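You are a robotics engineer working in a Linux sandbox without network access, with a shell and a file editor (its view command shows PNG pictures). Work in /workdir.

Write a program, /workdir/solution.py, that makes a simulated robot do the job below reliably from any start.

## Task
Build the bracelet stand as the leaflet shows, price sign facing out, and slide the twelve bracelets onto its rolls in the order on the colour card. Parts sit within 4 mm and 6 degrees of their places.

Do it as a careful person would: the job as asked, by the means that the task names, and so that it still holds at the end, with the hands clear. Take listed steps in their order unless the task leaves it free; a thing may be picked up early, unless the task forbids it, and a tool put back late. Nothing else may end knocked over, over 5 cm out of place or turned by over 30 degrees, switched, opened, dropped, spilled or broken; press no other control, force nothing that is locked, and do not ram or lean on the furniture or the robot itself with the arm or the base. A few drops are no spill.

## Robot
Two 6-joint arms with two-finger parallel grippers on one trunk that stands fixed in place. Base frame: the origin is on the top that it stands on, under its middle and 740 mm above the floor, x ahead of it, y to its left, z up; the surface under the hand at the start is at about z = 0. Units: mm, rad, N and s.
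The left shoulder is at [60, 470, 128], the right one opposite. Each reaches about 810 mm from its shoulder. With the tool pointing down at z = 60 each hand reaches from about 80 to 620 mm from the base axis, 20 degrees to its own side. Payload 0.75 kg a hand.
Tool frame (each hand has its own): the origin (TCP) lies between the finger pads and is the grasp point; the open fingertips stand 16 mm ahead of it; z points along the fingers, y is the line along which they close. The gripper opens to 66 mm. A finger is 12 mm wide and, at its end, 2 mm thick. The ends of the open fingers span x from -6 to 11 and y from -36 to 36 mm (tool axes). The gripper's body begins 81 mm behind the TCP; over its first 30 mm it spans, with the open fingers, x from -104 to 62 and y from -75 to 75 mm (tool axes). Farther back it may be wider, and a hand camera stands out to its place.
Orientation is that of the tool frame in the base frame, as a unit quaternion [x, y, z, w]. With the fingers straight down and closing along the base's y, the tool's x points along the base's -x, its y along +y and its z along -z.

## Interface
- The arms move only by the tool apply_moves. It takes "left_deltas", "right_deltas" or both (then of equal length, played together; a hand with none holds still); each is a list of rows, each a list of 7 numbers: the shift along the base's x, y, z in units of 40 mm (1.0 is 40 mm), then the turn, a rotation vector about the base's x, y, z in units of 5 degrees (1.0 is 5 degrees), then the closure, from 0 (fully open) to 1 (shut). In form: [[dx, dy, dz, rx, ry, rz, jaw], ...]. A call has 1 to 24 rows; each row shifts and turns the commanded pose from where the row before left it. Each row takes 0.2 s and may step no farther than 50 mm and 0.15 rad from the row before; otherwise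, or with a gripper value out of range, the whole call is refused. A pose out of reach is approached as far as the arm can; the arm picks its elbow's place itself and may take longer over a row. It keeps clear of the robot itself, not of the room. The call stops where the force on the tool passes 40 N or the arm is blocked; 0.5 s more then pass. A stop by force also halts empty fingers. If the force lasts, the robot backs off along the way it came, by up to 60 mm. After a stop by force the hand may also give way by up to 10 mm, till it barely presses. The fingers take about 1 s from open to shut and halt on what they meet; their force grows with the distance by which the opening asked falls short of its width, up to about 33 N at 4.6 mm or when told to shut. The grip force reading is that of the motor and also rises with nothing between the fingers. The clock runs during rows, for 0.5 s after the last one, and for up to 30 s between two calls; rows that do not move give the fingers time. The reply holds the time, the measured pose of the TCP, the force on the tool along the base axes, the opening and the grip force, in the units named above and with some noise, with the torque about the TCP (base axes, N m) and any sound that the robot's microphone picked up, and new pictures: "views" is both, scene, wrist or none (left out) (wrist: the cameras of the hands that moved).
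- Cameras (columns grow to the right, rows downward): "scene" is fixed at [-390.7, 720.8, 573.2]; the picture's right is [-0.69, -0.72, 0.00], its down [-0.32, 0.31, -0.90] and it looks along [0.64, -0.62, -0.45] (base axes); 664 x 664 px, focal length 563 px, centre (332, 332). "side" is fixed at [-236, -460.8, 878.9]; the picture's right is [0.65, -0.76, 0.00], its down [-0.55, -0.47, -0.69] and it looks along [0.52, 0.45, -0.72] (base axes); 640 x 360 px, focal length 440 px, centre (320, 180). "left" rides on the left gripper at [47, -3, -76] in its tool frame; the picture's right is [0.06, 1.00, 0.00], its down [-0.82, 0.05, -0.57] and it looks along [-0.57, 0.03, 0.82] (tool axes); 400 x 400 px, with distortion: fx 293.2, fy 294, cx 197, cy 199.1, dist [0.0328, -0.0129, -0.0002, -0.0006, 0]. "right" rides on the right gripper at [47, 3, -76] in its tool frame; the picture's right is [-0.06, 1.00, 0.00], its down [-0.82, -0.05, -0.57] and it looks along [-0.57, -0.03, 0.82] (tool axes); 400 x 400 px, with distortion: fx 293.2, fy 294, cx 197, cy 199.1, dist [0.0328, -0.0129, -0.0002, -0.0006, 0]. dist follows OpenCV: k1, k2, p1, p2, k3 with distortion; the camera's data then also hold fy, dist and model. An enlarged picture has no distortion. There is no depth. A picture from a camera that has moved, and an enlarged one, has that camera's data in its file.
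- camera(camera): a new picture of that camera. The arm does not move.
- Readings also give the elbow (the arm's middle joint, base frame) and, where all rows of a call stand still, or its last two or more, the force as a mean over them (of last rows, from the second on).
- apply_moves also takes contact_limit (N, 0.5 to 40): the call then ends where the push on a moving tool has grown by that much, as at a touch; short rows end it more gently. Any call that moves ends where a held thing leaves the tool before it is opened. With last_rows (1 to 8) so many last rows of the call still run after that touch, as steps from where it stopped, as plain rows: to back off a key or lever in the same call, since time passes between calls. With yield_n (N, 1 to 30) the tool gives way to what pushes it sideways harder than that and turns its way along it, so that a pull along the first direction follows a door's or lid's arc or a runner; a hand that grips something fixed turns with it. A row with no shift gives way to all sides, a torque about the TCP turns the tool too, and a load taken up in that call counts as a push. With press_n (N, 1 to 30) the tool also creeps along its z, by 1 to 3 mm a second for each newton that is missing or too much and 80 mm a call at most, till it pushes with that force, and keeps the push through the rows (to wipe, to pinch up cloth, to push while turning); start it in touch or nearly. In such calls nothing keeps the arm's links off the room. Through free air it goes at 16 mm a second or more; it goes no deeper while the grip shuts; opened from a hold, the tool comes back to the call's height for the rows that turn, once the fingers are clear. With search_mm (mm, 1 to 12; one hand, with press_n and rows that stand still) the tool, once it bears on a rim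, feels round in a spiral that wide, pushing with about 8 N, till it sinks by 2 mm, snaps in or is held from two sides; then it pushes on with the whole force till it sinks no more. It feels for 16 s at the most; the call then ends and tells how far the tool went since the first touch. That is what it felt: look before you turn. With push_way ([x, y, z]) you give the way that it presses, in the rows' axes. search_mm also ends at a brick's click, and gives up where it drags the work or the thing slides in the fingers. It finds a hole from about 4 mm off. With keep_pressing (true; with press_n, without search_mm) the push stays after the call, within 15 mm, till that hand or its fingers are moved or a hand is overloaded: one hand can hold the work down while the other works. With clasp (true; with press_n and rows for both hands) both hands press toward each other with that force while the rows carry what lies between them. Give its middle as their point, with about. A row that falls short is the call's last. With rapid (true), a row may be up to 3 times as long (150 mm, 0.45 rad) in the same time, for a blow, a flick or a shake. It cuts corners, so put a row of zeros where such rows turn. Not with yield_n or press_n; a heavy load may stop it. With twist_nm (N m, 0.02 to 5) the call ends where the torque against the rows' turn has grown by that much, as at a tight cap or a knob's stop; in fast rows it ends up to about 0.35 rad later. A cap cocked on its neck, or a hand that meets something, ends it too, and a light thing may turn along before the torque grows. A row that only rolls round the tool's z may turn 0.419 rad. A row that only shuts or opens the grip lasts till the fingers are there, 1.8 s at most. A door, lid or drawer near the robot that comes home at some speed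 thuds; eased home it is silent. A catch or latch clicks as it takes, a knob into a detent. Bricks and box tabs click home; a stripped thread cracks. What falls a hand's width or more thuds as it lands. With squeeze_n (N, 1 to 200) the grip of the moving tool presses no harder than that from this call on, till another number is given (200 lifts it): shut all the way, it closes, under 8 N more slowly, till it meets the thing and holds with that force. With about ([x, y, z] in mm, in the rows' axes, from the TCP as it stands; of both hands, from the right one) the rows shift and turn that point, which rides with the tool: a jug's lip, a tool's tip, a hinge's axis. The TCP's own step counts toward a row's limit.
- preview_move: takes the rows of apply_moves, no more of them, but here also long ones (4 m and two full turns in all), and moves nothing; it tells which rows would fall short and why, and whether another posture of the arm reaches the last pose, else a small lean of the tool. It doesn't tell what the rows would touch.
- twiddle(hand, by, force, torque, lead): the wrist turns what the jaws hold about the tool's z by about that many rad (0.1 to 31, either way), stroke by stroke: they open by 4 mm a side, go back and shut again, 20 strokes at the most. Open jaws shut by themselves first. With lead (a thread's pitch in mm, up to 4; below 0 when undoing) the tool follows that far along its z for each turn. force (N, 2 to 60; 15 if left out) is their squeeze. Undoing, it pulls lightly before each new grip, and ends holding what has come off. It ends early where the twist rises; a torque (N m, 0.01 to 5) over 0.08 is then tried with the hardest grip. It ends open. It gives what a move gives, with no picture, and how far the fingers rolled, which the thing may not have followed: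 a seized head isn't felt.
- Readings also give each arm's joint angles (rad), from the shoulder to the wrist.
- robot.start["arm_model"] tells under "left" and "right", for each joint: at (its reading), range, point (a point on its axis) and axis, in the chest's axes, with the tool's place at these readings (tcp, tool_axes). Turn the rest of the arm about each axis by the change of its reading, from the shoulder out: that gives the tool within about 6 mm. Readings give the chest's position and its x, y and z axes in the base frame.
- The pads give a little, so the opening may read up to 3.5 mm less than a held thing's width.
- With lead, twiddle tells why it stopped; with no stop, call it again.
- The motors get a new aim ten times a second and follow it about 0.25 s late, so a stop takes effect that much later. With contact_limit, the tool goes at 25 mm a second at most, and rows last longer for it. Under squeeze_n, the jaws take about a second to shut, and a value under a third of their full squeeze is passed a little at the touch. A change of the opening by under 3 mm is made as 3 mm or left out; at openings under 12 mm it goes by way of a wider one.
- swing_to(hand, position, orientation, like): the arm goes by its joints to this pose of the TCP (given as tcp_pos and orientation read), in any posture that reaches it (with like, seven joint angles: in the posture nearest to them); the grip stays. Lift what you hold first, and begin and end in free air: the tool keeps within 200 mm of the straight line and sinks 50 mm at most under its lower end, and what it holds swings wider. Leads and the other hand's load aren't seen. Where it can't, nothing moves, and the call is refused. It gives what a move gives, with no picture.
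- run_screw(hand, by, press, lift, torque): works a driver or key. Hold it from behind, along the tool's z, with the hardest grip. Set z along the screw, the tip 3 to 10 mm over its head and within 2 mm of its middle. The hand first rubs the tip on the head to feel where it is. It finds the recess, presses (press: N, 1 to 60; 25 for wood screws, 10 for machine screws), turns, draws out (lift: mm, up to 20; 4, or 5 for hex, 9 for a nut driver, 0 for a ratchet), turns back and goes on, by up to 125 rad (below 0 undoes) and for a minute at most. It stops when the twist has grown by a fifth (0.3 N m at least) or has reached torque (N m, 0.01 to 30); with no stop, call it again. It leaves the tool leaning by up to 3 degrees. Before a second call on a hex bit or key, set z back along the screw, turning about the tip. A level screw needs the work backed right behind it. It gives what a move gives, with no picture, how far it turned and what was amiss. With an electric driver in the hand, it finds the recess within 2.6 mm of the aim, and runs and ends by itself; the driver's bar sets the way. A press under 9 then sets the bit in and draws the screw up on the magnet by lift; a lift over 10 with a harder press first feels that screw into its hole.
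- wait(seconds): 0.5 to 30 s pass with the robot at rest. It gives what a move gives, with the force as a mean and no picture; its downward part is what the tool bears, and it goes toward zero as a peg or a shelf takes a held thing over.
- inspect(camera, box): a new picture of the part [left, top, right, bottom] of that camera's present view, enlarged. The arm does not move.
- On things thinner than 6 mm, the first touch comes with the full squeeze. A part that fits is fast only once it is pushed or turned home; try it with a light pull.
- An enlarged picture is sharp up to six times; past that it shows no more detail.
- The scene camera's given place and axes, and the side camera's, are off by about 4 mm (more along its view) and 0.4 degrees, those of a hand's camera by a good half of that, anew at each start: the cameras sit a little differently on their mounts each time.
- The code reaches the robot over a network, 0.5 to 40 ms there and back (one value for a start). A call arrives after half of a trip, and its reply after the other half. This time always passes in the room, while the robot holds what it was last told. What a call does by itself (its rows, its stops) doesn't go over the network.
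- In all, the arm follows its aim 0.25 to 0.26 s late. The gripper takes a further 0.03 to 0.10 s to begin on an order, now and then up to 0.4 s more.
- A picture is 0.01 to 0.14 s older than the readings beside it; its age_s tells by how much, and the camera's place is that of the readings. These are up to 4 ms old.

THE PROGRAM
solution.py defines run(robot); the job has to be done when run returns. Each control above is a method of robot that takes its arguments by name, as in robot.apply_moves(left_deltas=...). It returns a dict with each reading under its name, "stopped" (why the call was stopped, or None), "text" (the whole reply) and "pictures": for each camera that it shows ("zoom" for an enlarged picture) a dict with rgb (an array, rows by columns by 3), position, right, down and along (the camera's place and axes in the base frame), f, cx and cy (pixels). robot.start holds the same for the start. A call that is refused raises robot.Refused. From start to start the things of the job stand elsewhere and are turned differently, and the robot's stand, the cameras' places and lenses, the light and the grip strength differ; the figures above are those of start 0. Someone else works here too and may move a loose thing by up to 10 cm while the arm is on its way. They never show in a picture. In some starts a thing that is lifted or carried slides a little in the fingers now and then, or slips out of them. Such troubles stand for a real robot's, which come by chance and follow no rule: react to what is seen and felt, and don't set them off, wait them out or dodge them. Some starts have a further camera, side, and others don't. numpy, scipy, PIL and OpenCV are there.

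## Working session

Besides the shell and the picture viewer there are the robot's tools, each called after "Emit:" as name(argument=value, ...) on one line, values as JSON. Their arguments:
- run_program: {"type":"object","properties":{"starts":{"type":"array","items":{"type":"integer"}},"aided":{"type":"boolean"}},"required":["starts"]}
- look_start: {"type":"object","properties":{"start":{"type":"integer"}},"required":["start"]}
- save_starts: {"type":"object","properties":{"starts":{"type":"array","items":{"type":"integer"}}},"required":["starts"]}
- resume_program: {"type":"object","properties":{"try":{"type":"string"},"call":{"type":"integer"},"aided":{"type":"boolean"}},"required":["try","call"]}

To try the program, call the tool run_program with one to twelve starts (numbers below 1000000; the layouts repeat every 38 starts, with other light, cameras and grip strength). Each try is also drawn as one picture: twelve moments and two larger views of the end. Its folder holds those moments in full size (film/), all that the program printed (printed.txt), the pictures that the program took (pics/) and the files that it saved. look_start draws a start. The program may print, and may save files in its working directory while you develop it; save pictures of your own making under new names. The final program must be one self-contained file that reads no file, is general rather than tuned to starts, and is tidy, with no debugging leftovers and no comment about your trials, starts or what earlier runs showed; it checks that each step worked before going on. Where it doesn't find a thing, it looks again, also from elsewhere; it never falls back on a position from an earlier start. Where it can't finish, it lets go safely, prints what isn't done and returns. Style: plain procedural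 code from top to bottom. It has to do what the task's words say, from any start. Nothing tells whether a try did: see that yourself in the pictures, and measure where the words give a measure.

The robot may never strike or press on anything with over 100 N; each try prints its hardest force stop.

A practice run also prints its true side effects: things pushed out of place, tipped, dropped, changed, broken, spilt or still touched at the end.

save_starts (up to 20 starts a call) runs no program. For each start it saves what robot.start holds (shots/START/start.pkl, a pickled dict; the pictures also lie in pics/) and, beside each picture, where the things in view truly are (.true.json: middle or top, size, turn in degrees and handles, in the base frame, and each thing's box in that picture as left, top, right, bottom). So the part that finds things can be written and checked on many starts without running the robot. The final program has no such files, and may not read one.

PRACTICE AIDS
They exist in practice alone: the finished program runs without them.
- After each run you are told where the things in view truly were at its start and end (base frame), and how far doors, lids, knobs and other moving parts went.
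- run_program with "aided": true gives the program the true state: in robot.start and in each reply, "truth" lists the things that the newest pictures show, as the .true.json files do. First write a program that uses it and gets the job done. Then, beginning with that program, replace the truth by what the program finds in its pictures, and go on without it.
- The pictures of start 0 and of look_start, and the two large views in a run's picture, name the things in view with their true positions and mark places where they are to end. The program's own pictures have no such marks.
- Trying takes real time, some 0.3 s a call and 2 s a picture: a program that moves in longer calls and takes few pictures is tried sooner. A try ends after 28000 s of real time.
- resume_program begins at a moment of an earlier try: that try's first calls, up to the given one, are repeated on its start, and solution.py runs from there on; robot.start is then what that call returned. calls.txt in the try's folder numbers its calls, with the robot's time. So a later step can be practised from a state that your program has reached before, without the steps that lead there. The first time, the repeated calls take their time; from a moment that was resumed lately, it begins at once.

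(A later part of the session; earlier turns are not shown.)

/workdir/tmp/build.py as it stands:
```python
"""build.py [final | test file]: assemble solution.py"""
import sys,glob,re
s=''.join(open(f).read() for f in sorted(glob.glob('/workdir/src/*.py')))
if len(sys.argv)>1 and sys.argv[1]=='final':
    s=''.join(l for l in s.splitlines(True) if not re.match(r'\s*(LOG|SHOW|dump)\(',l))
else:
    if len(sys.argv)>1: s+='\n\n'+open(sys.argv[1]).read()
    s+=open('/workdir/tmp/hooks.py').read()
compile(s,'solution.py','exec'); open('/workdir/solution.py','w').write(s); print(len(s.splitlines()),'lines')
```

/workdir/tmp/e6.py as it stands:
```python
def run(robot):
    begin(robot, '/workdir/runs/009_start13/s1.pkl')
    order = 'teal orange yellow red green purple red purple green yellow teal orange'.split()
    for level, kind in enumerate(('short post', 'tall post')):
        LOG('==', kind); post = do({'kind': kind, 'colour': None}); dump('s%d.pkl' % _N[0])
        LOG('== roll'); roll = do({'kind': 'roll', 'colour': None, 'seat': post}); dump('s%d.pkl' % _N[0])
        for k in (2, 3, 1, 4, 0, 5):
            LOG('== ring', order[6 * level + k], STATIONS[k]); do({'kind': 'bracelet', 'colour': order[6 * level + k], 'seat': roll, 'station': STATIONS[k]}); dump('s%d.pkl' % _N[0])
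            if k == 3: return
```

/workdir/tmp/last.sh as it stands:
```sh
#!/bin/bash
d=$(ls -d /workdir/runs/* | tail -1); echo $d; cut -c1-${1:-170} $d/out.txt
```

```bash
cd /workdir; tmp/last.sh 120 | grep -v " view\|settle" | head -120
```

```text
/workdir/runs/017_start13
[81] == short post
[83]    refit holder [ 0.97 -1.16  1.09 -0.06  0.18  0.  ] share 0.99 paint 0.44 doubt 0.70
[83]    refit tall post [ 2.16 -0.71  1.53 -0.34  0.23 -0.27] share 0.94 paint 0.91 doubt 0.66
[83]    refit red bracelet [ 1.47 -2.39 -0.13  0.03 -0.07  0.  ] share 0.71 paint 0.70 doubt 1.35
[83]    refit short post [ 2.17 -2.    0.36 -0.28  0.29 -0.41] share 0.93 paint 0.92 doubt 1.06
[87]    refit short post [-4.51  1.81  4.03  0.18 -0.15  0.16] share 0.67 paint 0.94 doubt 0.95
[90]    at grasp [ 1.13 -1.03 -2.98] dislike 0.375
[91]    gripped 21.0 24.4
[95]    camera [-1.68  0.75 -0.16 -0.02 -0.19  0.11] share 1.00 doubt 0.43
[97]    camera [-1.13  1.07 -0.05  0.07 -0.32  0.01] share 1.00 doubt 0.41
[98]    refit short post [ 2.51 -2.59 -0.63 -0.24  1.21 -1.37] share 0.91 paint 0.98 doubt 0.96
[101]    lower [ 0.46 -0.46  2.58 -0.19 -0.28  0.04] [0.7, -1.9, 2.2]
[102]    lower [ 3.52  1.78  2.38  0.16 -0.22 -0.19] [2.3, -3.3, 5.3]
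[104]    lower [-0.2  -1.74  1.51 -0.63 -0.23 -0.25] [3.5, -4.0, 0.4]
[105]    lower [-0.71 -1.49  2.97 -0.23 -0.06 -0.23] [2.5, -1.8, -0.4]
[106]    lower [-0.8  -1.47  2.86 -0.12 -0.12 -0.46] [2.3, -2.7, 3.8]
[110]    camera [ 0.1   1.57  1.88 -0.27 -0.65 -0.02] share 0.96 doubt 0.25
[114]    camera [-2.17 -0.61  2.6  -0.3   0.29 -0.32] share 0.97 doubt 0.19
[115]    refit short post [-0.16 -0.64  0.53 -0.48  0.12 -0.11] share 0.96 paint 0.99 doubt 0.30
[115]    off by 0.8 mm 0.5 deg
[115] == roll
[117]    refit roll [-0.8   1.21 -0.94  0.44 -0.1  -0.01] share 0.99 paint 0.94 doubt 0.95
[117]    refit roll [ 1.99  0.87 -0.71  0.06 -0.17 -0.24] share 0.97 paint 0.68 doubt 0.48
[117]    orient [ 0.    0.   -0.32 -0.35]
[120]    refit roll [-1.21 -0.27  0.27  0.4   0.32 -0.05] share 0.99 paint 0.92 doubt 0.28
[123]    at grasp [-0.42  0.04 -0.25] dislike 1.0
[124]    gripped 41.7 24.0
[129]    camera [-1.78  0.84  0.9   0.21 -0.17 -0.07] share 0.99 doubt 0.42
[132]    camera [ 2.41 -0.11  4.55 -0.55 -0.84  0.25] share 0.99 doubt 0.50
[134]    refit short post [ 0.08  0.7   0.39  0.49 -0.05  0.21] share 0.96 paint 0.97 doubt 0.15
[134]    refit roll [ 1.94  0.13  1.71 -0.7   0.23  0.23] share 0.98 paint 0.88 doubt 0.12
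[134]    orient [ 0.    0.   -0.65  0.  ]
[138]    lower [ 0.28 -0.57  4.34  0.09 -0.02 -0.  ] [-2.3, -1.4, -2.0]
[139]    lower [-0.26  0.2   0.53  0.22 -0.25  0.35] [2.6, 3.6, 0.5]
[140]    lower [ 0.36 -0.83 -0.45 -0.04  0.15 -0.34] [-3.1, -5.1, -1.8]
[141]    lower [ 0.17 -0.11  0.21 -0.36  0.15 -0.31] [-3.2, -5.1, -0.4]
[145]    camera [-2.85  1.13  0.82  0.12 -0.23  0.19] share 0.98 doubt 0.40
[148]    camera [ 0.55 -1.87  2.01  0.26  0.08 -0.2 ] share 0.87 doubt 0.32
[150]    refit short post [-0.14  0.42 -0.   -0.05  0.08 -0.97] share 0.96 paint 0.97 doubt 3.01
[150]    refit roll [-0.61  0.55 -0.42 -0.05  0.06 -0.31] share 0.98 paint 0.90 doubt 0.13
[150]    orient [ 0.   -0.35 -0.65 -0.35]
[150]    off by 0.7 mm 0.3 deg
[150] == ring yellow -28
[152]    refit yellow bracelet [ 0.91 -2.28  0.93 -0.35 -0.11 -0.  ] share 0.92 paint 0.95 doubt 0.63
[155]    refit yellow bracelet [ 0.26  0.61  0.53 -1.2   0.26 -0.08] share 0.89 paint 0.95 doubt 0.32
[158]    at grasp [-1.41 -0.47 -0.44] dislike 0.2222222222222222
[159]    gripped 56.1 13.5
[163]    camera [ 0.76  0.01  3.74 -0.14  0.43  0.1 ] share 0.98 doubt 1.67
[163]    refit yellow bracelet [-2.13  0.43 -3.95 -0.1   0.07 -2.15] share 0.68 paint 0.93 doubt 0.16
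[165]    threaded [ 1.22  0.72 -2.35]
[166]    camera [ 0.74 -0.76  3.29 -0.83 -0.31  0.  ] share 0.94 doubt 0.37
[166]    refit yellow bracelet [-0.41  1.16  1.    0.88  0.    0.17] share 0.73 paint 0.87 doubt 0.17
[168]    hung [ 0.21 -0.6   4.14]
[171]    camera [ 0.64 -0.68  3.92 -1.04 -0.36 -0.01] share 0.97 doubt 0.63
[171]    refit yellow bracelet [-0.04  1.13  0.25  1.57 -0.    0.26] share 0.80 paint 0.76 doubt 0.49
[171]    off by 1.1 mm 1.6 deg
[171] == ring red 28
[175]    refit red bracelet [-0.78 -0.73 -0.01  0.17  0.07  0.02] share 0.84 paint 0.93 doubt 0.64
[178]    refit red bracelet [ 1.11  0.03  0.75  2.2  -0.86  0.04] share 0.75 paint 0.93 doubt 0.34
[181]    at grasp [-0.45 -1.67  1.12] dislike 0.1111111111111111
[182]    gripped 56.1 12.8
[186]    camera [-2.05 -3.26 -0.44 -0.44 -0.29 -0.36] share 0.98 doubt 2.03
[186]    refit red bracelet [ 3.49  3.33 -1.52  1.39  0.09  1.43] share 0.70 paint 0.93 doubt 0.17
[188]    threaded [-0.89 -0.86 -2.56]
[189]    camera [-1.26 -0.34  0.9   0.12 -0.11 -0.27] share 0.93 doubt 0.24
[189]    refit red bracelet [-1.5  -3.23  0.1  -0.53  0.   -0.29] share 0.69 paint 0.90 doubt 0.18
[191]    hung [-0.27 -4.81  0.46]
[194]    camera [-2.1   0.22 -0.36 -0.52 -0.77 -0.05] share 0.92 doubt 0.61
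[194]    refit red bracelet [-0.31 -2.6   0.14 -3.38  0.02  1.33] share 0.80 paint 0.87 doubt 0.37
[194]    off by 2.6 mm 3.6 deg
[198]    refit red bracelet [-0.13 -0.53  0.4   1.48 -0.03 -1.96] share 0.74 paint 0.81 doubt 0.53
[201]    at grasp [ 0.32  1.97 -0.51] dislike 0.7777777777777778
[202]    gripped 55.8 12.9
[205]    camera [-0.87 -1.54  0.48 -0.13  0.    0.54] share 0.98 doubt 1.26
[205]    refit red bracelet [-0.33  2.66 -1.13  1.53 -0.01 -0.73] share 0.98 paint 0.88 doubt 0.30
[207]    threaded [-1.31 -1.18  4.26]
[208]    camera [-0.69  0.18  0.94 -0.09 -0.16  0.52] share 0.92 doubt 0.15
[208]    refit red bracelet [ 0.78 -0.88  0.96  1.55 -0.01 -0.02] share 0.91 paint 0.87 doubt 0.28
[210]    hung [-0.05 -3.69  0.73]
[213]    camera [-0.22 -0.22  2.16 -0.89 -0.92  0.64] share 0.85 doubt 0.27
[213]    refit red bracelet [-0.04  0.23 -1.96 -0.09  0.    0.85] share 0.90 paint 0.84 doubt 0.70
[213]    off by 0.2 mm 0.9 deg
[213] real time 88 cpu 13
```

```bash
cd /workdir; wc -l src/*.py tmp/hooks.py tmp/e6.py tmp/build.py
```

```text
  203 src/a_geometry.py
   98 src/b_arms.py
  209 src/c_pictures.py
  117 src/d_find.py
   61 src/e_calib.py
  217 src/f_motion.py
   70 src/g_survey.py
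   75 src/h_grasp.py
  171 src/i_watch.py
  129 src/j_handle.py
  204 src/k_build.py
   55 tmp/hooks.py
    9 tmp/e6.py
    9 tmp/build.py
 1627 total
```

```bash
cd /workdir; cat src/a_*.py src/b_*.py
```

```text
"""Builds the bracelet stand and threads the twelve bracelets onto its rolls.

The hand cameras find every part by its colour and edges. Both arms are calibrated on the
stand's base, each part is looked at again just before it is taken, and each placement is
measured before the next step begins. Lengths are in mm, poses are 4 x 4 matrices.
"""
import cv2
import numpy as np
from numpy.linalg import inv, norm
from scipy.ndimage import gaussian_filter1d
from scipy.optimize import least_squares
from scipy.spatial.distance import cdist
from scipy.spatial.transform import Rotation

DEG = np.pi / 180
X, Y, Z = np.eye(3)
HANDS = ('left', 'right')
RANDOM = np.random.default_rng(0)


class Setback(Exception):
    """A step did not work out and has to be tried afresh."""


# ---------------------------------------------------------------- poses

def frame(shift=(0, 0, 0), rotation=(0, 0, 0)):
    shift, rotation = np.broadcast_arrays(np.asarray(shift, float), np.asarray(rotation, float))
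    pose = np.zeros(shift.shape[:-1] + (4, 4))
    pose[..., :3, :3] = Rotation.from_rotvec(rotation.reshape(-1, 3).copy()).as_matrix().reshape(shift.shape + (3,))
    pose[..., :3, 3] = shift
    pose[..., 3, 3] = 1
    return pose


def turn(axis, angle):
    return frame(rotation=np.multiply.outer(angle, axis))


def apply(pose, points):
    return np.asarray(points, float) @ np.swapaxes(pose[..., :3, :3], -1, -2) + pose[..., None, :3, 3]


def difference(start, end):
    """Shift and rotation vector, in the room's axes, that lead from one pose to another."""
    rotation = end[..., :3, :3] @ np.swapaxes(start[..., :3, :3], -1, -2)
    shift = end[..., :3, 3] - start[..., :3, 3]
    return np.concatenate([shift, Rotation.from_matrix(rotation).as_rotvec()], -1)


def motion_about(centre, step):
    return frame(centre + step[..., :3], step[..., 3:]) @ frame(-centre)


def unit(vectors):
    return vectors / (norm(vectors, axis=-1, keepdims=True) + 1e-12)


# ---------------------------------------------------------------- the things

COLOURS = ('red', 'orange', 'yellow', 'green', 'teal', 'purple')
BORE = 24.5
ROUNDING = 5
CARD_BARS = [(x, 0, z) for z in (-49, 12.5) for x in (-74.5, -52, -29, 29, 52, 74.5)]

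# Each part: form, centre, half sizes, paint. Round parts lie along x.
PARTS = {
    'base': [('box', (0, 0, 1.25), (70, 105, 13.75), 'walnut')],
    'short post': [('box', (0, 0, -8.5), (11, 11, 42.5), 'oak'), ('box', (0, 0, 41.5), (7, 7, 7.5), 'oak')],
    'tall post': [('box', (0, 0, -8.5), (11, 11, 80), 'oak'), ('box', (0, 0, 79), (7, 7, 7.5), 'oak')],
    'roll': [('box', (0, 0, 0), (16, 21, 21), 'oak'), ('rod', (0, 0, 0), (92, 18, 18), 'velvet')],
    'bracelet': [('ring', (0, 0, 0), (10, 27.5, 27.5), None)],
    'sign': [('box', (0, 0, 0), (30, 8, 22.5), 'walnut')],
    'holder': [('box', (0, 0, 0), (60, 25, 12), 'oak')],
    'rack': [('box', (0, 0, 0), (95, 30, 7), 'pale')],
    'card': [('box', (0, 0, 0), (100, 1, 75), 'pale')] + [('box', bar, (9, 1, 18), 'coloured') for bar in CARD_BARS],
    'leaflet': [('box', (0, 0, 0), (210, 1, 148.5), 'pale')],
    'foot': [('rod', (0, 0, 0), (10, 112, 112), 'velvet')],
    'trunk': [('rod', (0, 0, 0), (400, 55, 55), 'velvet')],
}
IN_HOLDER = {'holder': (0, 0, 0), 'short post': (32, 0, 45), 'tall post': (-32, 0, 82.5)}
PARTS['full holder'] = [(form, np.add(centre, place), half, name)
                        for kind, place in IN_HOLDER.items() for form, centre, half, name in PARTS[kind]]
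# The ways in which a thing can rest on the table.
LYING, LEANING = turn(Y, 90 * DEG), turn(X, -30 * DEG)
RESTS = {
    'base': [frame(15 * Z)],
    'full holder': [frame(12 * Z)],
    'short post': [frame(11 * Z) @ LYING, frame(57 * Z)],
    'tall post': [frame(11 * Z) @ LYING, frame(94.5 * Z)],
    'roll': [frame(21 * Z)],
    'bracelet': [frame(10 * Z) @ LYING, frame(29 * Z)],
    'sign': [frame(22.5 * Z), frame(8 * Z) @ turn(X, 90 * DEG), frame(30 * Z) @ LYING],
    'rack': [frame(7 * Z)],
    'card': [frame(65 * Z) @ LEANING],
    'leaflet': [frame(128.6 * Z) @ LEANING],
}
PUT_DOWN = {kind: np.array(RESTS[kind]) for kind in ('short post', 'tall post', 'sign')}
PUT_DOWN.update(bracelet=RESTS['bracelet'][0][None], roll=RESTS['roll'][0] @ turn(X, np.arange(4) * 90 * DEG))
LOOSE = (*PUT_DOWN, 'holder', 'rack')
# Openings in the top or the underside: centre and half sizes.
POCKETS = {
    'base': [((0, -35, 15), (11.5, 11.5, 0)), ((0, 65, 15), (11.5, 11.5, 0)), ((0, -85, 15), (30.5, 8.5, 0))],
    'holder': [((x, 0, 12), (12.7, 12.7, 0)) for x in (-32, 32)],
    'rack': [((x, 0, 7), (11, 23.5, 0)) for x in range(-75, 76, 30)],
    'roll': [((0, 0, -21), (7.8, 7.8, 0))],
}
THINGS = []


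def add_thing(kind, pose, colour=None):
    THINGS.append({'kind': kind, 'pose': pose, 'colour': colour, 'hand': None, 'fitted': False, 'lost': False})
    return THINGS[-1]


def all_but(*left_out):
    return [thing for thing in THINGS if not any(thing is other for other in left_out)]


def radius_of(kind):
    return max(norm(np.abs(centre) + half) for _, centre, half, _ in PARTS[kind])


def corners_of(form, centre, half):
    angles = np.arange(12) * np.pi / 6
    section = np.c_[np.cos(angles), np.sin(angles)] if form != 'box' else np.array([(1, 1), (1, -1), (-1, 1), (-1, -1)])
    return centre + np.array([(x, y, z) for x in (-1, 0, 1) for y, z in section]) * half


def distance_to(thing, points):
    """Signed distance from points to a thing's surface."""
    local = apply(inv(thing['pose']), points)
    nearest = np.inf
    for form, centre, half, _ in PARTS[thing['kind']]:
        beyond = np.abs(local - centre) - half
        if form != 'box':
            radial = np.hypot(local[..., 1], local[..., 2])
            outward = radial - half[1] if form == 'rod' else np.maximum(radial - half[1], BORE - radial)
            beyond = np.stack([beyond[..., 0], outward], -1)
        nearest = np.minimum(nearest, norm(np.maximum(beyond, 0), axis=-1) + np.minimum(beyond.max(-1), 0))
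    return nearest


def in_the_way(thing, eye, points, skin=0.25):
    """Whether a thing cuts the lines of sight from the eye to the points."""
    to_local = inv(thing['pose'])
    start = apply(to_local, [eye])[0]
    rays = apply(to_local, points) - start + 1e-9
    cut = np.zeros(len(rays), bool)
    for form, centre, half, _ in PARTS[thing['kind']]:
        origin, half = start - centre, np.array(half) - skin
        low, high = (-half - origin) / rays, (half - origin) / rays
        enter = np.maximum(np.minimum(low, high).max(1), 0)
        leave = np.minimum(np.maximum(low, high).min(1), 1)
        if form != 'box':
            square = (rays[:, 1:] ** 2).sum(1)
            middle = -(rays[:, 1:] @ origin[1:]) / square
            chord = np.sqrt(np.maximum(middle ** 2 - (origin[1:] @ origin[1:] - half[1] ** 2) / square, 0))
            enter, leave = np.maximum(enter, middle - chord), np.minimum(leave, middle + chord)
        solid = enter < leave
        if form == 'ring':
            solid &= np.maximum(*[norm(origin[1:] + t[:, None] * rays[:, 1:], axis=1) for t in (enter, leave)]) > BORE + skin
        cut |= solid
    return cut


def edge_points(thing, eye, spacing):
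    """Points along a thing's edges and outlines, with the edges' directions."""
    eye = apply(inv(thing['pose']), [eye])[0]
    points, ways = [], []

    def line(centre, axis, half):
        reach = half - min(spacing / 2, half / 2)
        steps = np.linspace(-reach, reach, int(2 * reach / spacing) + 2)
        points.append(centre + np.outer(steps, axis))
        ways.append(np.tile(axis, (len(steps), 1)))

    def circle(x, radius):
        angles = np.linspace(0, 2 * np.pi, int(2 * np.pi * radius / spacing) + 8, endpoint=False)
        points.append(np.c_[angles * 0 + x, radius * np.cos(angles), radius * np.sin(angles)])
        ways.append(np.c_[angles * 0, -np.sin(angles), np.cos(angles)])

    openings = [('box', centre, half, None) for centre, half in POCKETS.get(thing['kind'], [])]
    for form, centre, half, _ in PARTS[thing['kind']] + openings:
        if form == 'box':
            for a, b, c in ((0, 1, 2), (1, 2, 0), (2, 0, 1)):
                for corner in {(s * half[b], t * half[c]) for s in (-1, 1) for t in (-1, 1)} if half[a] > 1 else ():
                    line(centre + corner @ np.eye(3)[[b, c]], np.eye(3)[a], half[a])
            continue
        rounding = ROUNDING if form == 'rod' else 0
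        spread = np.arccos(min(1, half[1] / (norm(eye[1:]) + 1e-9)))
        for side in (-1, 1):
            angle = np.arctan2(eye[2], eye[1]) + side * spread
            line(half[1] * np.array([0, np.cos(angle), np.sin(angle)]), X, half[0] - rounding)
            circle(side * (half[0] - rounding), half[1] - rounding)
            if form == 'ring':
                circle(side * half[0], BORE)
            else:
                outward = unit(np.cross(points[-1] - eye, ways[-1]))
                points[-1] += rounding * outward * np.sign(outward[:, :1] * side)
                on_rim = (outward * np.sign(outward[:, :1] * side) * np.cross(ways[-1], X)).sum(1) > 0
                points[-1], ways[-1] = points[-1][on_rim], ways[-1][on_rim]
    return apply(thing['pose'], np.vstack(points)), np.vstack(ways) @ thing['pose'][:3, :3].T


# ---------------------------------------------------------------- the arms

SHOULDER = {'left': np.array([60, 470, 128.]), 'right': np.array([60, -470, 128.])}
JOINT_SIGNS = {'left': np.array([-1, 1, 1, -1, 1, -1]), 'right': np.ones(6)}
JOINT_LOW = np.array([-2.6, -1.7, 0.6, -2.85, 0.22, -2.8])
JOINT_HIGH = np.array([2.6, 1.1, 2.95, 2.85, 2.08, 2.8])
# By how much friction makes each joint trail its aim.
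TRAIL = np.array([2.3, 9.5, 6.5, 4.5, 3.3, 2.5]) / 1000
FLANGE = turn(Y, 90 * DEG) @ frame((0, 0, 199.7))
# The edges of a finger as the hand's camera sees them; y counts from the pad.
FINGER_OUTLINE = np.array([(18.9, 22.8, -35), (8.23, 0.29, 17.26), (-1.85, 0.02, 16.59), (-25.7, 6.53, -50)])

READINGS = {}
AIM = {}
JAW = {hand: 0.0 for hand in HANDS}
JOINT_ERROR = {hand: np.zeros(6) for hand in HANDS}
CAMERA_MOUNT = {'left': frame((47.1, -3.0, -75.1), (-0.48991, -0.46186, 1.45909)),
                'right': frame((46.8, 3.2, -75.5), (-0.46855, -0.49781, 1.57433))}


def links(hand, q):
    """Poses of the forearm and the tool."""
    upper = frame(SHOULDER[hand]) @ turn(Z, q[..., 0]) @ turn(Y, q[..., 1])
    fore = upper @ frame((60, 0, 300)) @ turn(Y, q[..., 2] - np.pi / 2)
    tool = fore @ frame((300, 0, 0)) @ turn(X, q[..., 3]) @ turn(Y, q[..., 4]) @ turn(X, q[..., 5]) @ FLANGE
    return fore, tool


def forward(hand, q):
    return links(hand, q)[1]


def inverse(hand, tool):
    """Joint angles for tool poses; poses beyond reach give a straight elbow, which is out of range."""
    wrist = tool @ inv(FLANGE)
    x, y, z = np.moveaxis(wrist[..., :3, 3] - SHOULDER[hand], -1, 0)
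    out, upper = np.hypot(x, y), np.hypot(60, 300)
    span = np.hypot(out, z)
    rise = np.arctan2(z, out) + np.arccos(np.clip((span ** 2 + 60 ** 2) / (2 * upper * span), -1, 1))
    heading, shoulder = np.arctan2(y, x), np.arctan2(300, 60) - rise
    pitch = -np.arctan2(z - upper * np.sin(rise), out - upper * np.cos(rise))
    rest = turn(Y, -pitch) @ turn(Z, -heading) @ wrist
    return np.stack([heading, shoulder, pitch + np.pi / 2 - shoulder, np.arctan2(rest[..., 1, 0], -rest[..., 2, 0]),
                     np.arccos(np.clip(rest[..., 0, 0], -1, 1)), np.arctan2(rest[..., 0, 1], rest[..., 0, 2])], -1)


def joint_room(q):
    """How far, in rad, the joint nearest to the end of its range is from it."""
    return np.minimum(q - JOINT_LOW, JOINT_HIGH - q).min(-1)


def read_joints(hand):
    """The joint readings, refined by the finer reading of the tool's place."""
    tool = forward(hand, np.array(READINGS[hand + '_joint angles'])[[0, 1, 3, 4, 5, 6]] * JOINT_SIGNS[hand])
    tool[:3, 3] = READINGS[hand + '_tcp_pos']
    return inverse(hand, tool)


def joints(hand):
    return read_joints(hand) + JOINT_ERROR[hand]


def tool_pose(hand):
    return forward(hand, joints(hand))


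def gap(hand):
    return READINGS[hand + '_finger_gap']


def hand_balls(opening):
    """Balls (x, y, z, radius) that fill the gripper, in the tool's frame."""
    balls = [(x, y, -98, 19) for x in (-12, 12) for y in range(-58, 59, 29)]
    balls += [(52, 0, -84, 13), (-80, 0, -127, 28), (-48, 0, -115, 22), (0, 0, -135, 34), (0, 0, -170, 36), (0, 0, -205, 38)]
    for side in (-1, 1):
        balls.append((16, side * (opening / 2 + 20), -65, 18))
        for z in (15, 11, 5, -2, -11, -22, -36, -52, -68):
            radius = min(12.5, 1.2 + 0.21 * (17 - z))
            for x in np.linspace(radius - 2.5 - 0.35 * (17 - z), 8.5 + 0.2 * (17 - z) - radius, 3):
                balls.append((x, side * (opening / 2 + radius), z, radius))
    return np.array(balls, float)


def arm_balls(hand, q, in_hand):
    """Centres and radii of the balls that fill an arm and those given in its tool's frame."""
    forearm, tool = links(hand, q)
    centres = [apply(tool, in_hand[:, :3]), apply(forearm, np.outer(np.arange(0, 260, 50), X))]
    return np.concatenate(centres, -2), np.r_[in_hand[:, 3], 50, [38] * 5]


def present_balls(hand):
    return arm_balls(hand, joints(hand), hand_balls(gap(hand)))


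def other(hand):
    return HANDS[hand == 'left']
```

```bash
cd /workdir; cat src/c_*.py src/d_*.py
```

```text
# ---------------------------------------------------------------- pictures

def project(picture, points):
    """Pixel places and depths of points in the room."""
    local = (points - picture['pose'][:3, 3]) @ picture['pose'][:3, :3]
    depth = np.maximum(local[..., 2], 1e-3)
    return local[..., :2] / depth[..., None] * picture['f'] + picture['centre'], depth


def pixel_values(layer, pixels):
    """Values of a picture layer at the nearest pixels; the layers are blank along their border."""
    columns = np.clip(pixels[..., 0] + 0.5, 0, layer.shape[1] - 1).astype(int)
    rows = np.clip(pixels[..., 1] + 0.5, 0, layer.shape[0] - 1).astype(int)
    return layer[rows, columns]


def finger_points(opening, side, points=FINGER_OUTLINE):
    return (points + Y * opening / 2) * (1, side, 1)


def develop(hand, raw):
    """A hand camera's picture without distortion, with its pose and the pixels that no finger hides."""
    lens = np.array([[raw['f'], 0, raw['cx']], [0, raw.get('fy', raw['f']), raw['cy']], [0, 0, 1]])
    plain = np.array([[raw['f'], 0, raw['cx']], [0, raw['f'], raw['cy']], [0, 0, 1]])
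    maps = cv2.initUndistortRectifyMap(lens, np.array(raw.get('dist', np.zeros(5)), float), None, plain,
                                       raw['rgb'].shape[1::-1], cv2.CV_32FC1)
    picture = {'rgb': cv2.remap(raw['rgb'].astype(np.float32), *maps, cv2.INTER_CUBIC, borderMode=cv2.BORDER_REPLICATE),
               'f': raw['f'], 'centre': plain[:2, 2], 'hand': hand, 'joints': read_joints(hand), 'gap': gap(hand),
               'pose': tool_pose(hand) @ CAMERA_MOUNT[hand], 'balls': present_balls(other(hand)), 'paints': {}}
    return dict(picture, free=free_pixels(picture))


def free_pixels(picture):
    free = np.zeros(picture['rgb'].shape[:2], np.uint8)
    free[3:-3, 3:-3] = 1
    carriage = np.array([(-25.7, 300, -50), (30, 300, -50), (30, 30, -50)])
    for side in (-1, 1):
        outline = finger_points(picture['gap'], side, np.vstack([carriage, FINGER_OUTLINE]))
        corners = project(dict(picture, pose=CAMERA_MOUNT[picture['hand']]), outline)[0].round().astype(np.int32)
        cv2.fillPoly(free, [corners], 0)
        cv2.polylines(free, [corners], True, 0, int(picture['f'] / 35))
    return free > 0


TABLE_TINT = {}
HUES = {'red': (0, 19, 0.5), 'orange': (-37, 17, 0.6), 'yellow': (-84, 20, 0.55),
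        'green': (-135, 32, 0.33), 'teal': (168, 26, 0.33), 'purple': (66, 30, 0.45)}


def tints(rgb):
    """Redness, blueness and brightness on a log scale."""
    red, green, blue = np.moveaxis(np.log(rgb.clip(0) + 6), -1, 0)
    return np.stack([red - green, blue - green, green])


def measure_table_tint(hand, pictures):
    rgb = np.vstack([picture['rgb'][picture['free']][::5] for picture in pictures])
    wood = (rgb.max(1) < 248) & (rgb.min(1) > 40) & (rgb[:, 0] > 1.25 * rgb[:, 2]) & (rgb[:, 1] > 0.7 * rgb[:, 0])
    TABLE_TINT[hand] = np.r_[np.median(tints(rgb[wood]), 1)[:2], np.median(tints(rgb)[2])]


def paint(picture, name):
    """How much, from 0 to 1, each pixel looks like a paint. Colours are judged against the table's."""
    def above(value, level, softness):
        return np.clip(0.5 + (value - level) / softness, 0, 1)

    layers = picture['paints']
    if not layers:
        red, blue, light = tints(cv2.GaussianBlur(picture['rgb'], (0, 0), 0.7)) - np.float32(TABLE_TINT[picture['hand']])[:, None, None]
        hue, vivid, warm, ruddy = np.arctan2(blue, red) / DEG, np.hypot(red, blue), red - blue, 2 * red + blue
        for colour, (middle, width, least) in HUES.items():
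            layers[colour] = above(width, np.abs((hue - middle + 180) % 360 - 180), 8) * above(vivid, least, 0.2)
        layers['coloured'] = np.max(list(layers.values()), 0)
        plain = 1 - layers['coloured']
        layers['walnut'] = plain * above(ruddy, 0.24 + 0.15 * warm.clip(0), 0.1) * above(-0.1, light, 0.2)
        layers['oak'] = (plain - layers['walnut']) * above(warm, np.clip(0.15 - 0.35 * light, 0.08, 0.3), 0.15)
        neutral = plain * above(-0.13, warm, 0.1) * above(0.2, ruddy, 0.1)
        layers['velvet'] = neutral * above(-0.5, light, 0.25)
        layers['pale'] = neutral * above(light, -0.95, 0.3) * np.where(picture['rgb'][..., 1] > 250, 0.5, 1).astype(np.float32)
        layers['bare'] = 1 - layers['pale']
    return layers[name]


def paints_of(thing):
    return [name or thing['colour'] for _, _, _, name in PARTS[thing['kind']]]


def in_sight(picture, points, things):
    """Whether points show in a picture, or are hidden by fingers, the other arm or things."""
    eye = picture['pose'][:3, 3]
    pixels, depth = project(picture, points)
    seen = (depth > 30) & pixel_values(picture['free'], pixels)
    centres, radii = picture['balls']
    rays = points - eye
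    along = np.clip((centres - eye) @ rays.T / (rays ** 2).sum(1), 0, 1)
    miss = ((centres - eye) ** 2).sum(1)[:, None] + (along ** 2) * (rays ** 2).sum(1) - 2 * along * ((centres - eye) @ rays.T)
    seen &= (miss > (radii[:, None] + 2) ** 2).all(0)
    for thing in things:
        to_thing = thing['pose'][:3, 3] - eye
        near = seen & (norm(np.cross(unit(rays), to_thing), axis=1) < radius_of(thing['kind']))
        if near.any():
            seen[near] = ~in_the_way(thing, eye, points[near])
    return seen


BINS = np.arange(-40, 41)


def edge_profiles(picture, points, ways, centre, spread):
    """Edge strength across predicted edges, and how a small motion about centre shifts them (in bins)."""
    pixels, depth = project(picture, points)
    along = unit(project(picture, points + 0.1 * ways)[0] - pixels)
    across = along[:, ::-1] * (-1, 1)
    slope = np.c_[across, -(across * (pixels - picture['centre'])).sum(1) / picture['f']]
    slope = slope * (picture['f'] / depth)[:, None] @ picture['pose'][:3, :3].T
    jacobian = np.c_[slope, np.cross(points - centre, slope)]
    pitch = max(0.4, np.percentile(norm(jacobian * spread, axis=1), 80) / 14)
    grid = (pixels[:, None] + pitch * BINS[:, None] * across[:, None]).astype(np.float32)
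    strip = sum(cv2.remap(picture['rgb'], grid + np.float32(k * along[:, None]), None, cv2.INTER_LINEAR,
                          borderMode=cv2.BORDER_REPLICATE) for k in (-1.5, 0, 1.5)) / 3
    contrast = norm(gaussian_filter1d(strip, max(0.7, 0.8 / pitch), axis=1, order=1), axis=2) / min(pitch, 1)
    contrast /= np.sqrt(strip.mean(2).clip(20) / 128)
    return contrast * pixel_values(picture['free'], grid), jacobian / pitch, pitch, grid, across


def telling(jacobian, spread):
    """Weights for edge points: more for the few that alone hold the fit in some direction."""
    scaled = jacobian * spread
    leverage = ((scaled @ inv(scaled.T @ scaled + 100 * np.eye(6))) * scaled).sum(1)
    return leverage / leverage.sum()


def best_step(strength, jacobian, spread, taken):
    """The small motion that lays most edge points on strong edges, by a narrowing random search."""
    rows, weights = np.arange(len(strength)), telling(jacobian, spread)
    blurred = np.array([gaussian_filter1d(strength, blur, axis=1) for blur in (0.7, 1.4, 2.8, 5.6)])
    blurred[..., [0, -1]] = blurred.mean()
    mean, cover = np.zeros(6), np.diag(spread ** 2)
    for _ in range(9):
        smooth = blurred[(np.log2(((jacobian @ cover) * jacobian).sum(1) + 1) / 2 - 0.8).clip(0, 3).astype(int), rows]
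        steps = np.vstack([mean, mean + RANDOM.normal(size=(1500, 6)) @ np.linalg.cholesky(cover).T])
        bins = np.clip(steps @ jacobian.T + 40.5, 0, 80).astype(int)
        score = smooth[rows, bins] @ weights - 0.001 * (((steps + taken[0]) / taken[1]) ** 2).sum(1)
        best = steps[np.argsort(-score)[:40]]
        mean, cover = best[:8].mean(0), np.cov(best.T) + 0.1 * cover
    return mean


def polish(contrast, jacobian, pitch, step, taken):
    """Refines a motion by least squares on the nearest edges; also gives the share of points on an edge."""
    rows = np.arange(len(contrast))
    peaks = contrast * (contrast >= np.roll(contrast, 1, 1)) * (contrast > np.roll(contrast, -1, 1))
    peaks[:, [0, -1]] = 0
    for reach in (2.5, 1.5, 1.0, 1.0):
        expected = jacobian @ step
        pull = peaks / (peaks + 10) * np.exp(-0.5 * ((BINS - expected[:, None]) / np.maximum(reach / pitch, 1.5)[:, None]) ** 2)
        index = pull.argmax(1).clip(1, 79)
        before, at, after = (contrast[rows, index + k] for k in (-1, 0, 1))
        miss = BINS[index] + np.clip(0.5 * (before - after) / (before - 2 * at + after - 1e-6), -0.5, 0.5) - expected
        weight = pull[rows, index] * np.minimum(pitch, 1) ** 2 / (1 + (miss * np.minimum(pitch, 1) / 0.7) ** 2)
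        firmness = jacobian.T * weight @ jacobian + np.diag(taken[1] ** -2.)
        step = step + np.linalg.solve(firmness, jacobian.T @ (weight * miss) - (step + taken[0]) / taken[1] ** 2)
    return step, np.mean((np.abs(miss * pitch) < 1.2) & (at > 3)), firmness


def align(things, pictures, spread, others=None):
    """The motion that lays the things' edges, as one body, on those in the pictures.

    spread: how far off they may be, as mm along and degrees about x, y and z.
    Gives the motion, the share of edge points that it explains and its doubt in mm.
    """
    spread = np.array(spread, float) * [1, 1, 1, DEG, DEG, DEG]
    centre, total, share, doubt = things[0]['pose'][:3, 3], np.zeros(6), 0, np.inf
    others = all_but(*things) if others is None else others
    for narrowing in (1, 0.3, 0.05):
        moved = [dict(thing, pose=motion_about(centre, total) @ thing['pose']) for thing in things]
        found = []
        for picture in pictures:
            eye = picture['pose'][:3, 3]
            for thing in moved:
                spacing = max(4 * norm(thing['pose'][:3, 3] - eye) / picture['f'], radius_of(thing['kind']) / 40)
                points, ways = edge_points(thing, eye, spacing)
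                seen = in_sight(picture, points, moved + others) & (np.abs((unit(points - eye) * ways).sum(1)) < 0.97)
                if seen.sum() > 4:
                    contrast, jacobian, pitch, grid, across = edge_profiles(
                        picture, points[seen], ways[seen], centre + total[:3], spread * narrowing)
                    strength = contrast / (contrast + 10) + paint_steps(picture, thing, points[seen], grid, across, pitch)
                    found.append((contrast, strength, jacobian, np.full(seen.sum(), pitch)))
        if sum(len(entry[0]) for entry in found) < 20:
            return np.eye(4), 0, np.inf
        contrast, strength, jacobian, pitch = (np.concatenate(column) for column in zip(*found))
        step = best_step(strength, jacobian, spread * narrowing, (total, spread)) if narrowing > 0.1 else np.zeros(6)
        step, share, firmness = polish(contrast, jacobian, pitch, step, (total, spread))
        total = np.r_[total[:3] + step[:3], difference(np.eye(4), frame(rotation=step[3:]) @ frame(rotation=total[3:]))[3:]]
        doubt = np.sqrt(np.trace(inv(firmness)[:3, :3]))
    return motion_about(centre, total), share, doubt


def paint_steps(picture, thing, points, grid, across, pitch):
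    """Along a thing's outline: how sharply its own paint gives way to another."""
    eye = picture['pose'][:3, 3]
    aside = np.c_[across, np.zeros(len(across))] @ picture['pose'][:3, :3].T
    before, after = (in_the_way(thing, eye, eye + 3 * (points + side * aside - eye), 0) for side in (-1, 1))
    own = pixel_values(np.max([paint(picture, name) for name in paints_of(thing)], 0), grid)
    width = max(0.7, 1.5 / pitch)
    rise = gaussian_filter1d(own, width, axis=1, order=1) * width * 2.5
    return rise * (after * 1.0 - before)[:, None] * pixel_values(picture['free'], grid)


# ---------------------------------------------------------------- finding things

TABLE_LOW, TABLE_HIGH = np.array([-30, -640]), np.array([720, 640])
PRINTS = ('card', 'leaflet')
# Places on the table, seen from a pale thing's middle, that must not be pale.
BARE_AROUND = {'rack': [(x, y) for x in range(-90, 91, 20) for y in (-50, 50)],
               'leaflet': [(x, -90) for x in range(-200, 201, 10)] + [(x, y) for x in (-235, 235) for y in range(-90, -29, 15)]}


def paint_spots(kind, colour):
    """Points scattered through a thing, by the paint that shows there."""
    sizes = np.array([np.dot(half, np.roll(half, 1)) for _, _, half, _ in PARTS[kind]]) ** 0.5
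    spots = {}
    for (_, centre, half, name), count in zip(PARTS[kind], 70 * sizes / sizes.sum()):
        cloud = centre + RANDOM.uniform(-1, 1, (900, 3)) * (np.array(half) - 0.8)
        cloud = cloud[distance_to({'kind': kind, 'pose': np.eye(4)}, cloud) < -0.7][:int(count) + 1]
        spots[name or colour] = np.vstack([spots.get(name or colour, np.zeros((0, 3))), cloud])
    if kind in BARE_AROUND:
        spots['bare'] = apply(inv(RESTS[kind][0]), [(x, y, 0) for x, y in BARE_AROUND[kind]])
    return spots


def evidence(picture, name, known, slack=5):
    """For each pixel: 1 if it shows a paint that no known thing accounts for, -1 if another, 0 if unsure."""
    layer = cv2.blur(2 * cv2.dilate(paint(picture, name), np.ones((slack, slack), np.uint8)) - 1, (slack, slack))
    covered, owned = np.zeros((2,) + layer.shape, np.uint8)
    for thing in known:
        for form, centre, half, _ in PARTS[thing['kind']]:
            pixels, depth = project(picture, apply(thing['pose'], corners_of(form, centre, half)))
            if (depth > 40).sum() > 3:
                hull = cv2.convexHull(pixels[depth > 40].astype(np.int32))
                mask = covered if name in COLOURS and name != thing['colour'] and thing['kind'] not in PRINTS else owned
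                cv2.fillConvexPoly(mask, hull, 1)
                cv2.polylines(mask, [hull], True, 1, 2 * slack if mask is owned else 1)
    for pixel, depth, radius in zip(*project(picture, picture['balls'][0]), picture['balls'][1]):
        if depth > 40:
            cv2.circle(owned, tuple(int(v) for v in pixel), int((radius + 5) * picture['f'] / depth), 1, -1)
    return np.where(covered, layer.clip(0), layer) * (picture['free'] & (owned == 0))


def paint_scores(poses, spots, pictures, layers):
    """For each picture and pose, from -1 to 1, how well the spots fall on their paints."""
    points = {name: apply(poses, cloud).astype(np.float32) for name, cloud in spots.items()}
    return np.array([sum(pixel_values(layer[name], project(picture, points[name])[0]).sum(-1) for name in spots)
                     for picture, layer in zip(pictures, layers)]) / sum(map(len, spots.values()))


def on_table(places, rest):
    """Poses from rows of x, y and heading."""
    return frame(places * (1, 1, 0), places * (0, 0, 1)) @ rest


def place_of(pose, rest=np.eye(4)):
    """x, y and heading of a pose that rests on the table."""
    flat = pose[:3, :3] @ rest[:3, :3].T
    return np.r_[pose[:2, 3], np.arctan2(flat[1, 0] - flat[0, 1], flat[0, 0] + flat[1, 1])]


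def likely_places(kind, rest, spots, pictures, layers):
    """A few distinct places where a resting thing would cover its paints best."""
    size, main = radius_of(kind), max(spots, key=lambda name: len(spots[name]))
    seeds = [np.zeros((0, 2))]
    for picture, layer in zip(pictures, layers):
        pixels, eye = np.argwhere(layer[main] > 0.6)[:, ::-1], picture['pose'][:3, 3]
        rays = np.c_[(pixels - picture['centre']) / picture['f'], np.ones(len(pixels))] @ picture['pose'][:3, :3].T
        seeds.append((eye + rays * (rest[2, 3] - eye[2]) / np.minimum(rays[:, 2:], -0.01))[:, :2])
    seeds = np.vstack(seeds)
    seeds = np.unique((seeds[((seeds > TABLE_LOW) & (seeds < TABLE_HIGH)).all(1)] / 5).round(), axis=0) * 5
    if len(seeds) < 5:
        return []

    def score(places):
        facing = np.where(np.sin(places[..., 2]) < -0.6, 0, 9) if kind in PRINTS else 0
        return paint_scores(on_table(places, rest), spots, pictures, layers).sum(0) - facing

    count = int(np.clip(12 * len(seeds), 1000, 5000))
    places = np.c_[RANDOM.choice(seeds, count) + RANDOM.normal(0, size / 2.5, (count, 2)), RANDOM.uniform(-np.pi, np.pi, count)]
    scores = score(places)
    for keep, scatter in ((24, 0.2), (16, 0.12), (8, 0.08), (5, 0.05), (4, 0.03), (3, 0.015)):
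        places = distinct(places[np.argsort(-scores)], size, keep)
        tries = places + RANDOM.normal(0, scatter, (36, len(places), 3)) * (size, size, 1.5)
        tries[0], tries[1] = places, places + (0, 0, np.pi)
        scores = score(tries)
        places, scores = tries[scores.argmax(0), np.arange(len(places))], scores.max(0)
    return [on_table(place, rest) for place, value in zip(places, scores) if value > max(0.3, 0.7 * scores.max())]


def distinct(places, size, count):
    kept = []
    while len(places) and len(kept) < count:
        kept.append(places[0])
        places = places[(norm(places[:, :2] - places[0, :2], axis=1) > size / 3) | (np.cos(places[:, 2] - places[0, 2]) < 0.85)]
    return np.array(kept)


def find(kind, pictures, colour=None, known=None, spread=(4, 4, 3, 1, 1, 5), level=True):
    """The pose of a thing on the table that is not among the known ones, or None."""
    spots, known = paint_spots(kind, colour), THINGS if known is None else known
    layers = [{name: evidence(picture, name, known) for name in spots} for picture in pictures]
    best, best_score = None, 0
    for rest in RESTS.get(kind, []):
        for pose in likely_places(kind, rest, spots, pictures, layers):
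            if any((twin['kind'], twin['colour']) == (kind, colour) and norm((twin['pose'] - pose)[:3, 3]) < 25 for twin in known):
                continue
            scores = paint_scores(pose, spots, pictures, layers)
            clearest = np.argmax(scores / np.sqrt([norm(picture['pose'][:3, 3] - pose[:3, 3]) for picture in pictures]))
            motion, share, _ = align([{'kind': kind, 'colour': colour, 'pose': pose}], [pictures[clearest]], spread, known)
            LOG('  find', kind, colour, pose[:3, 3].round(), round(place_of(pose, rest)[2] / DEG), 'sum %.2f max %.2f share %.2f' % (scores.sum(), scores.max(), share))
            if share > 0.55 and scores[clearest] > 0.3 and scores.sum() * share ** 2 > best_score:
                best, best_score = motion @ pose, scores.sum() * share ** 2
                if level:
                    eye = pictures[clearest]['pose'][:3, 3]
                    best[:3, 3] += (best[:3, 3] - eye) * (rest[2, 3] - best[2, 3]) / (best[2, 3] - eye[2])
                    best = on_table(place_of(best, rest), rest)
    return best
```

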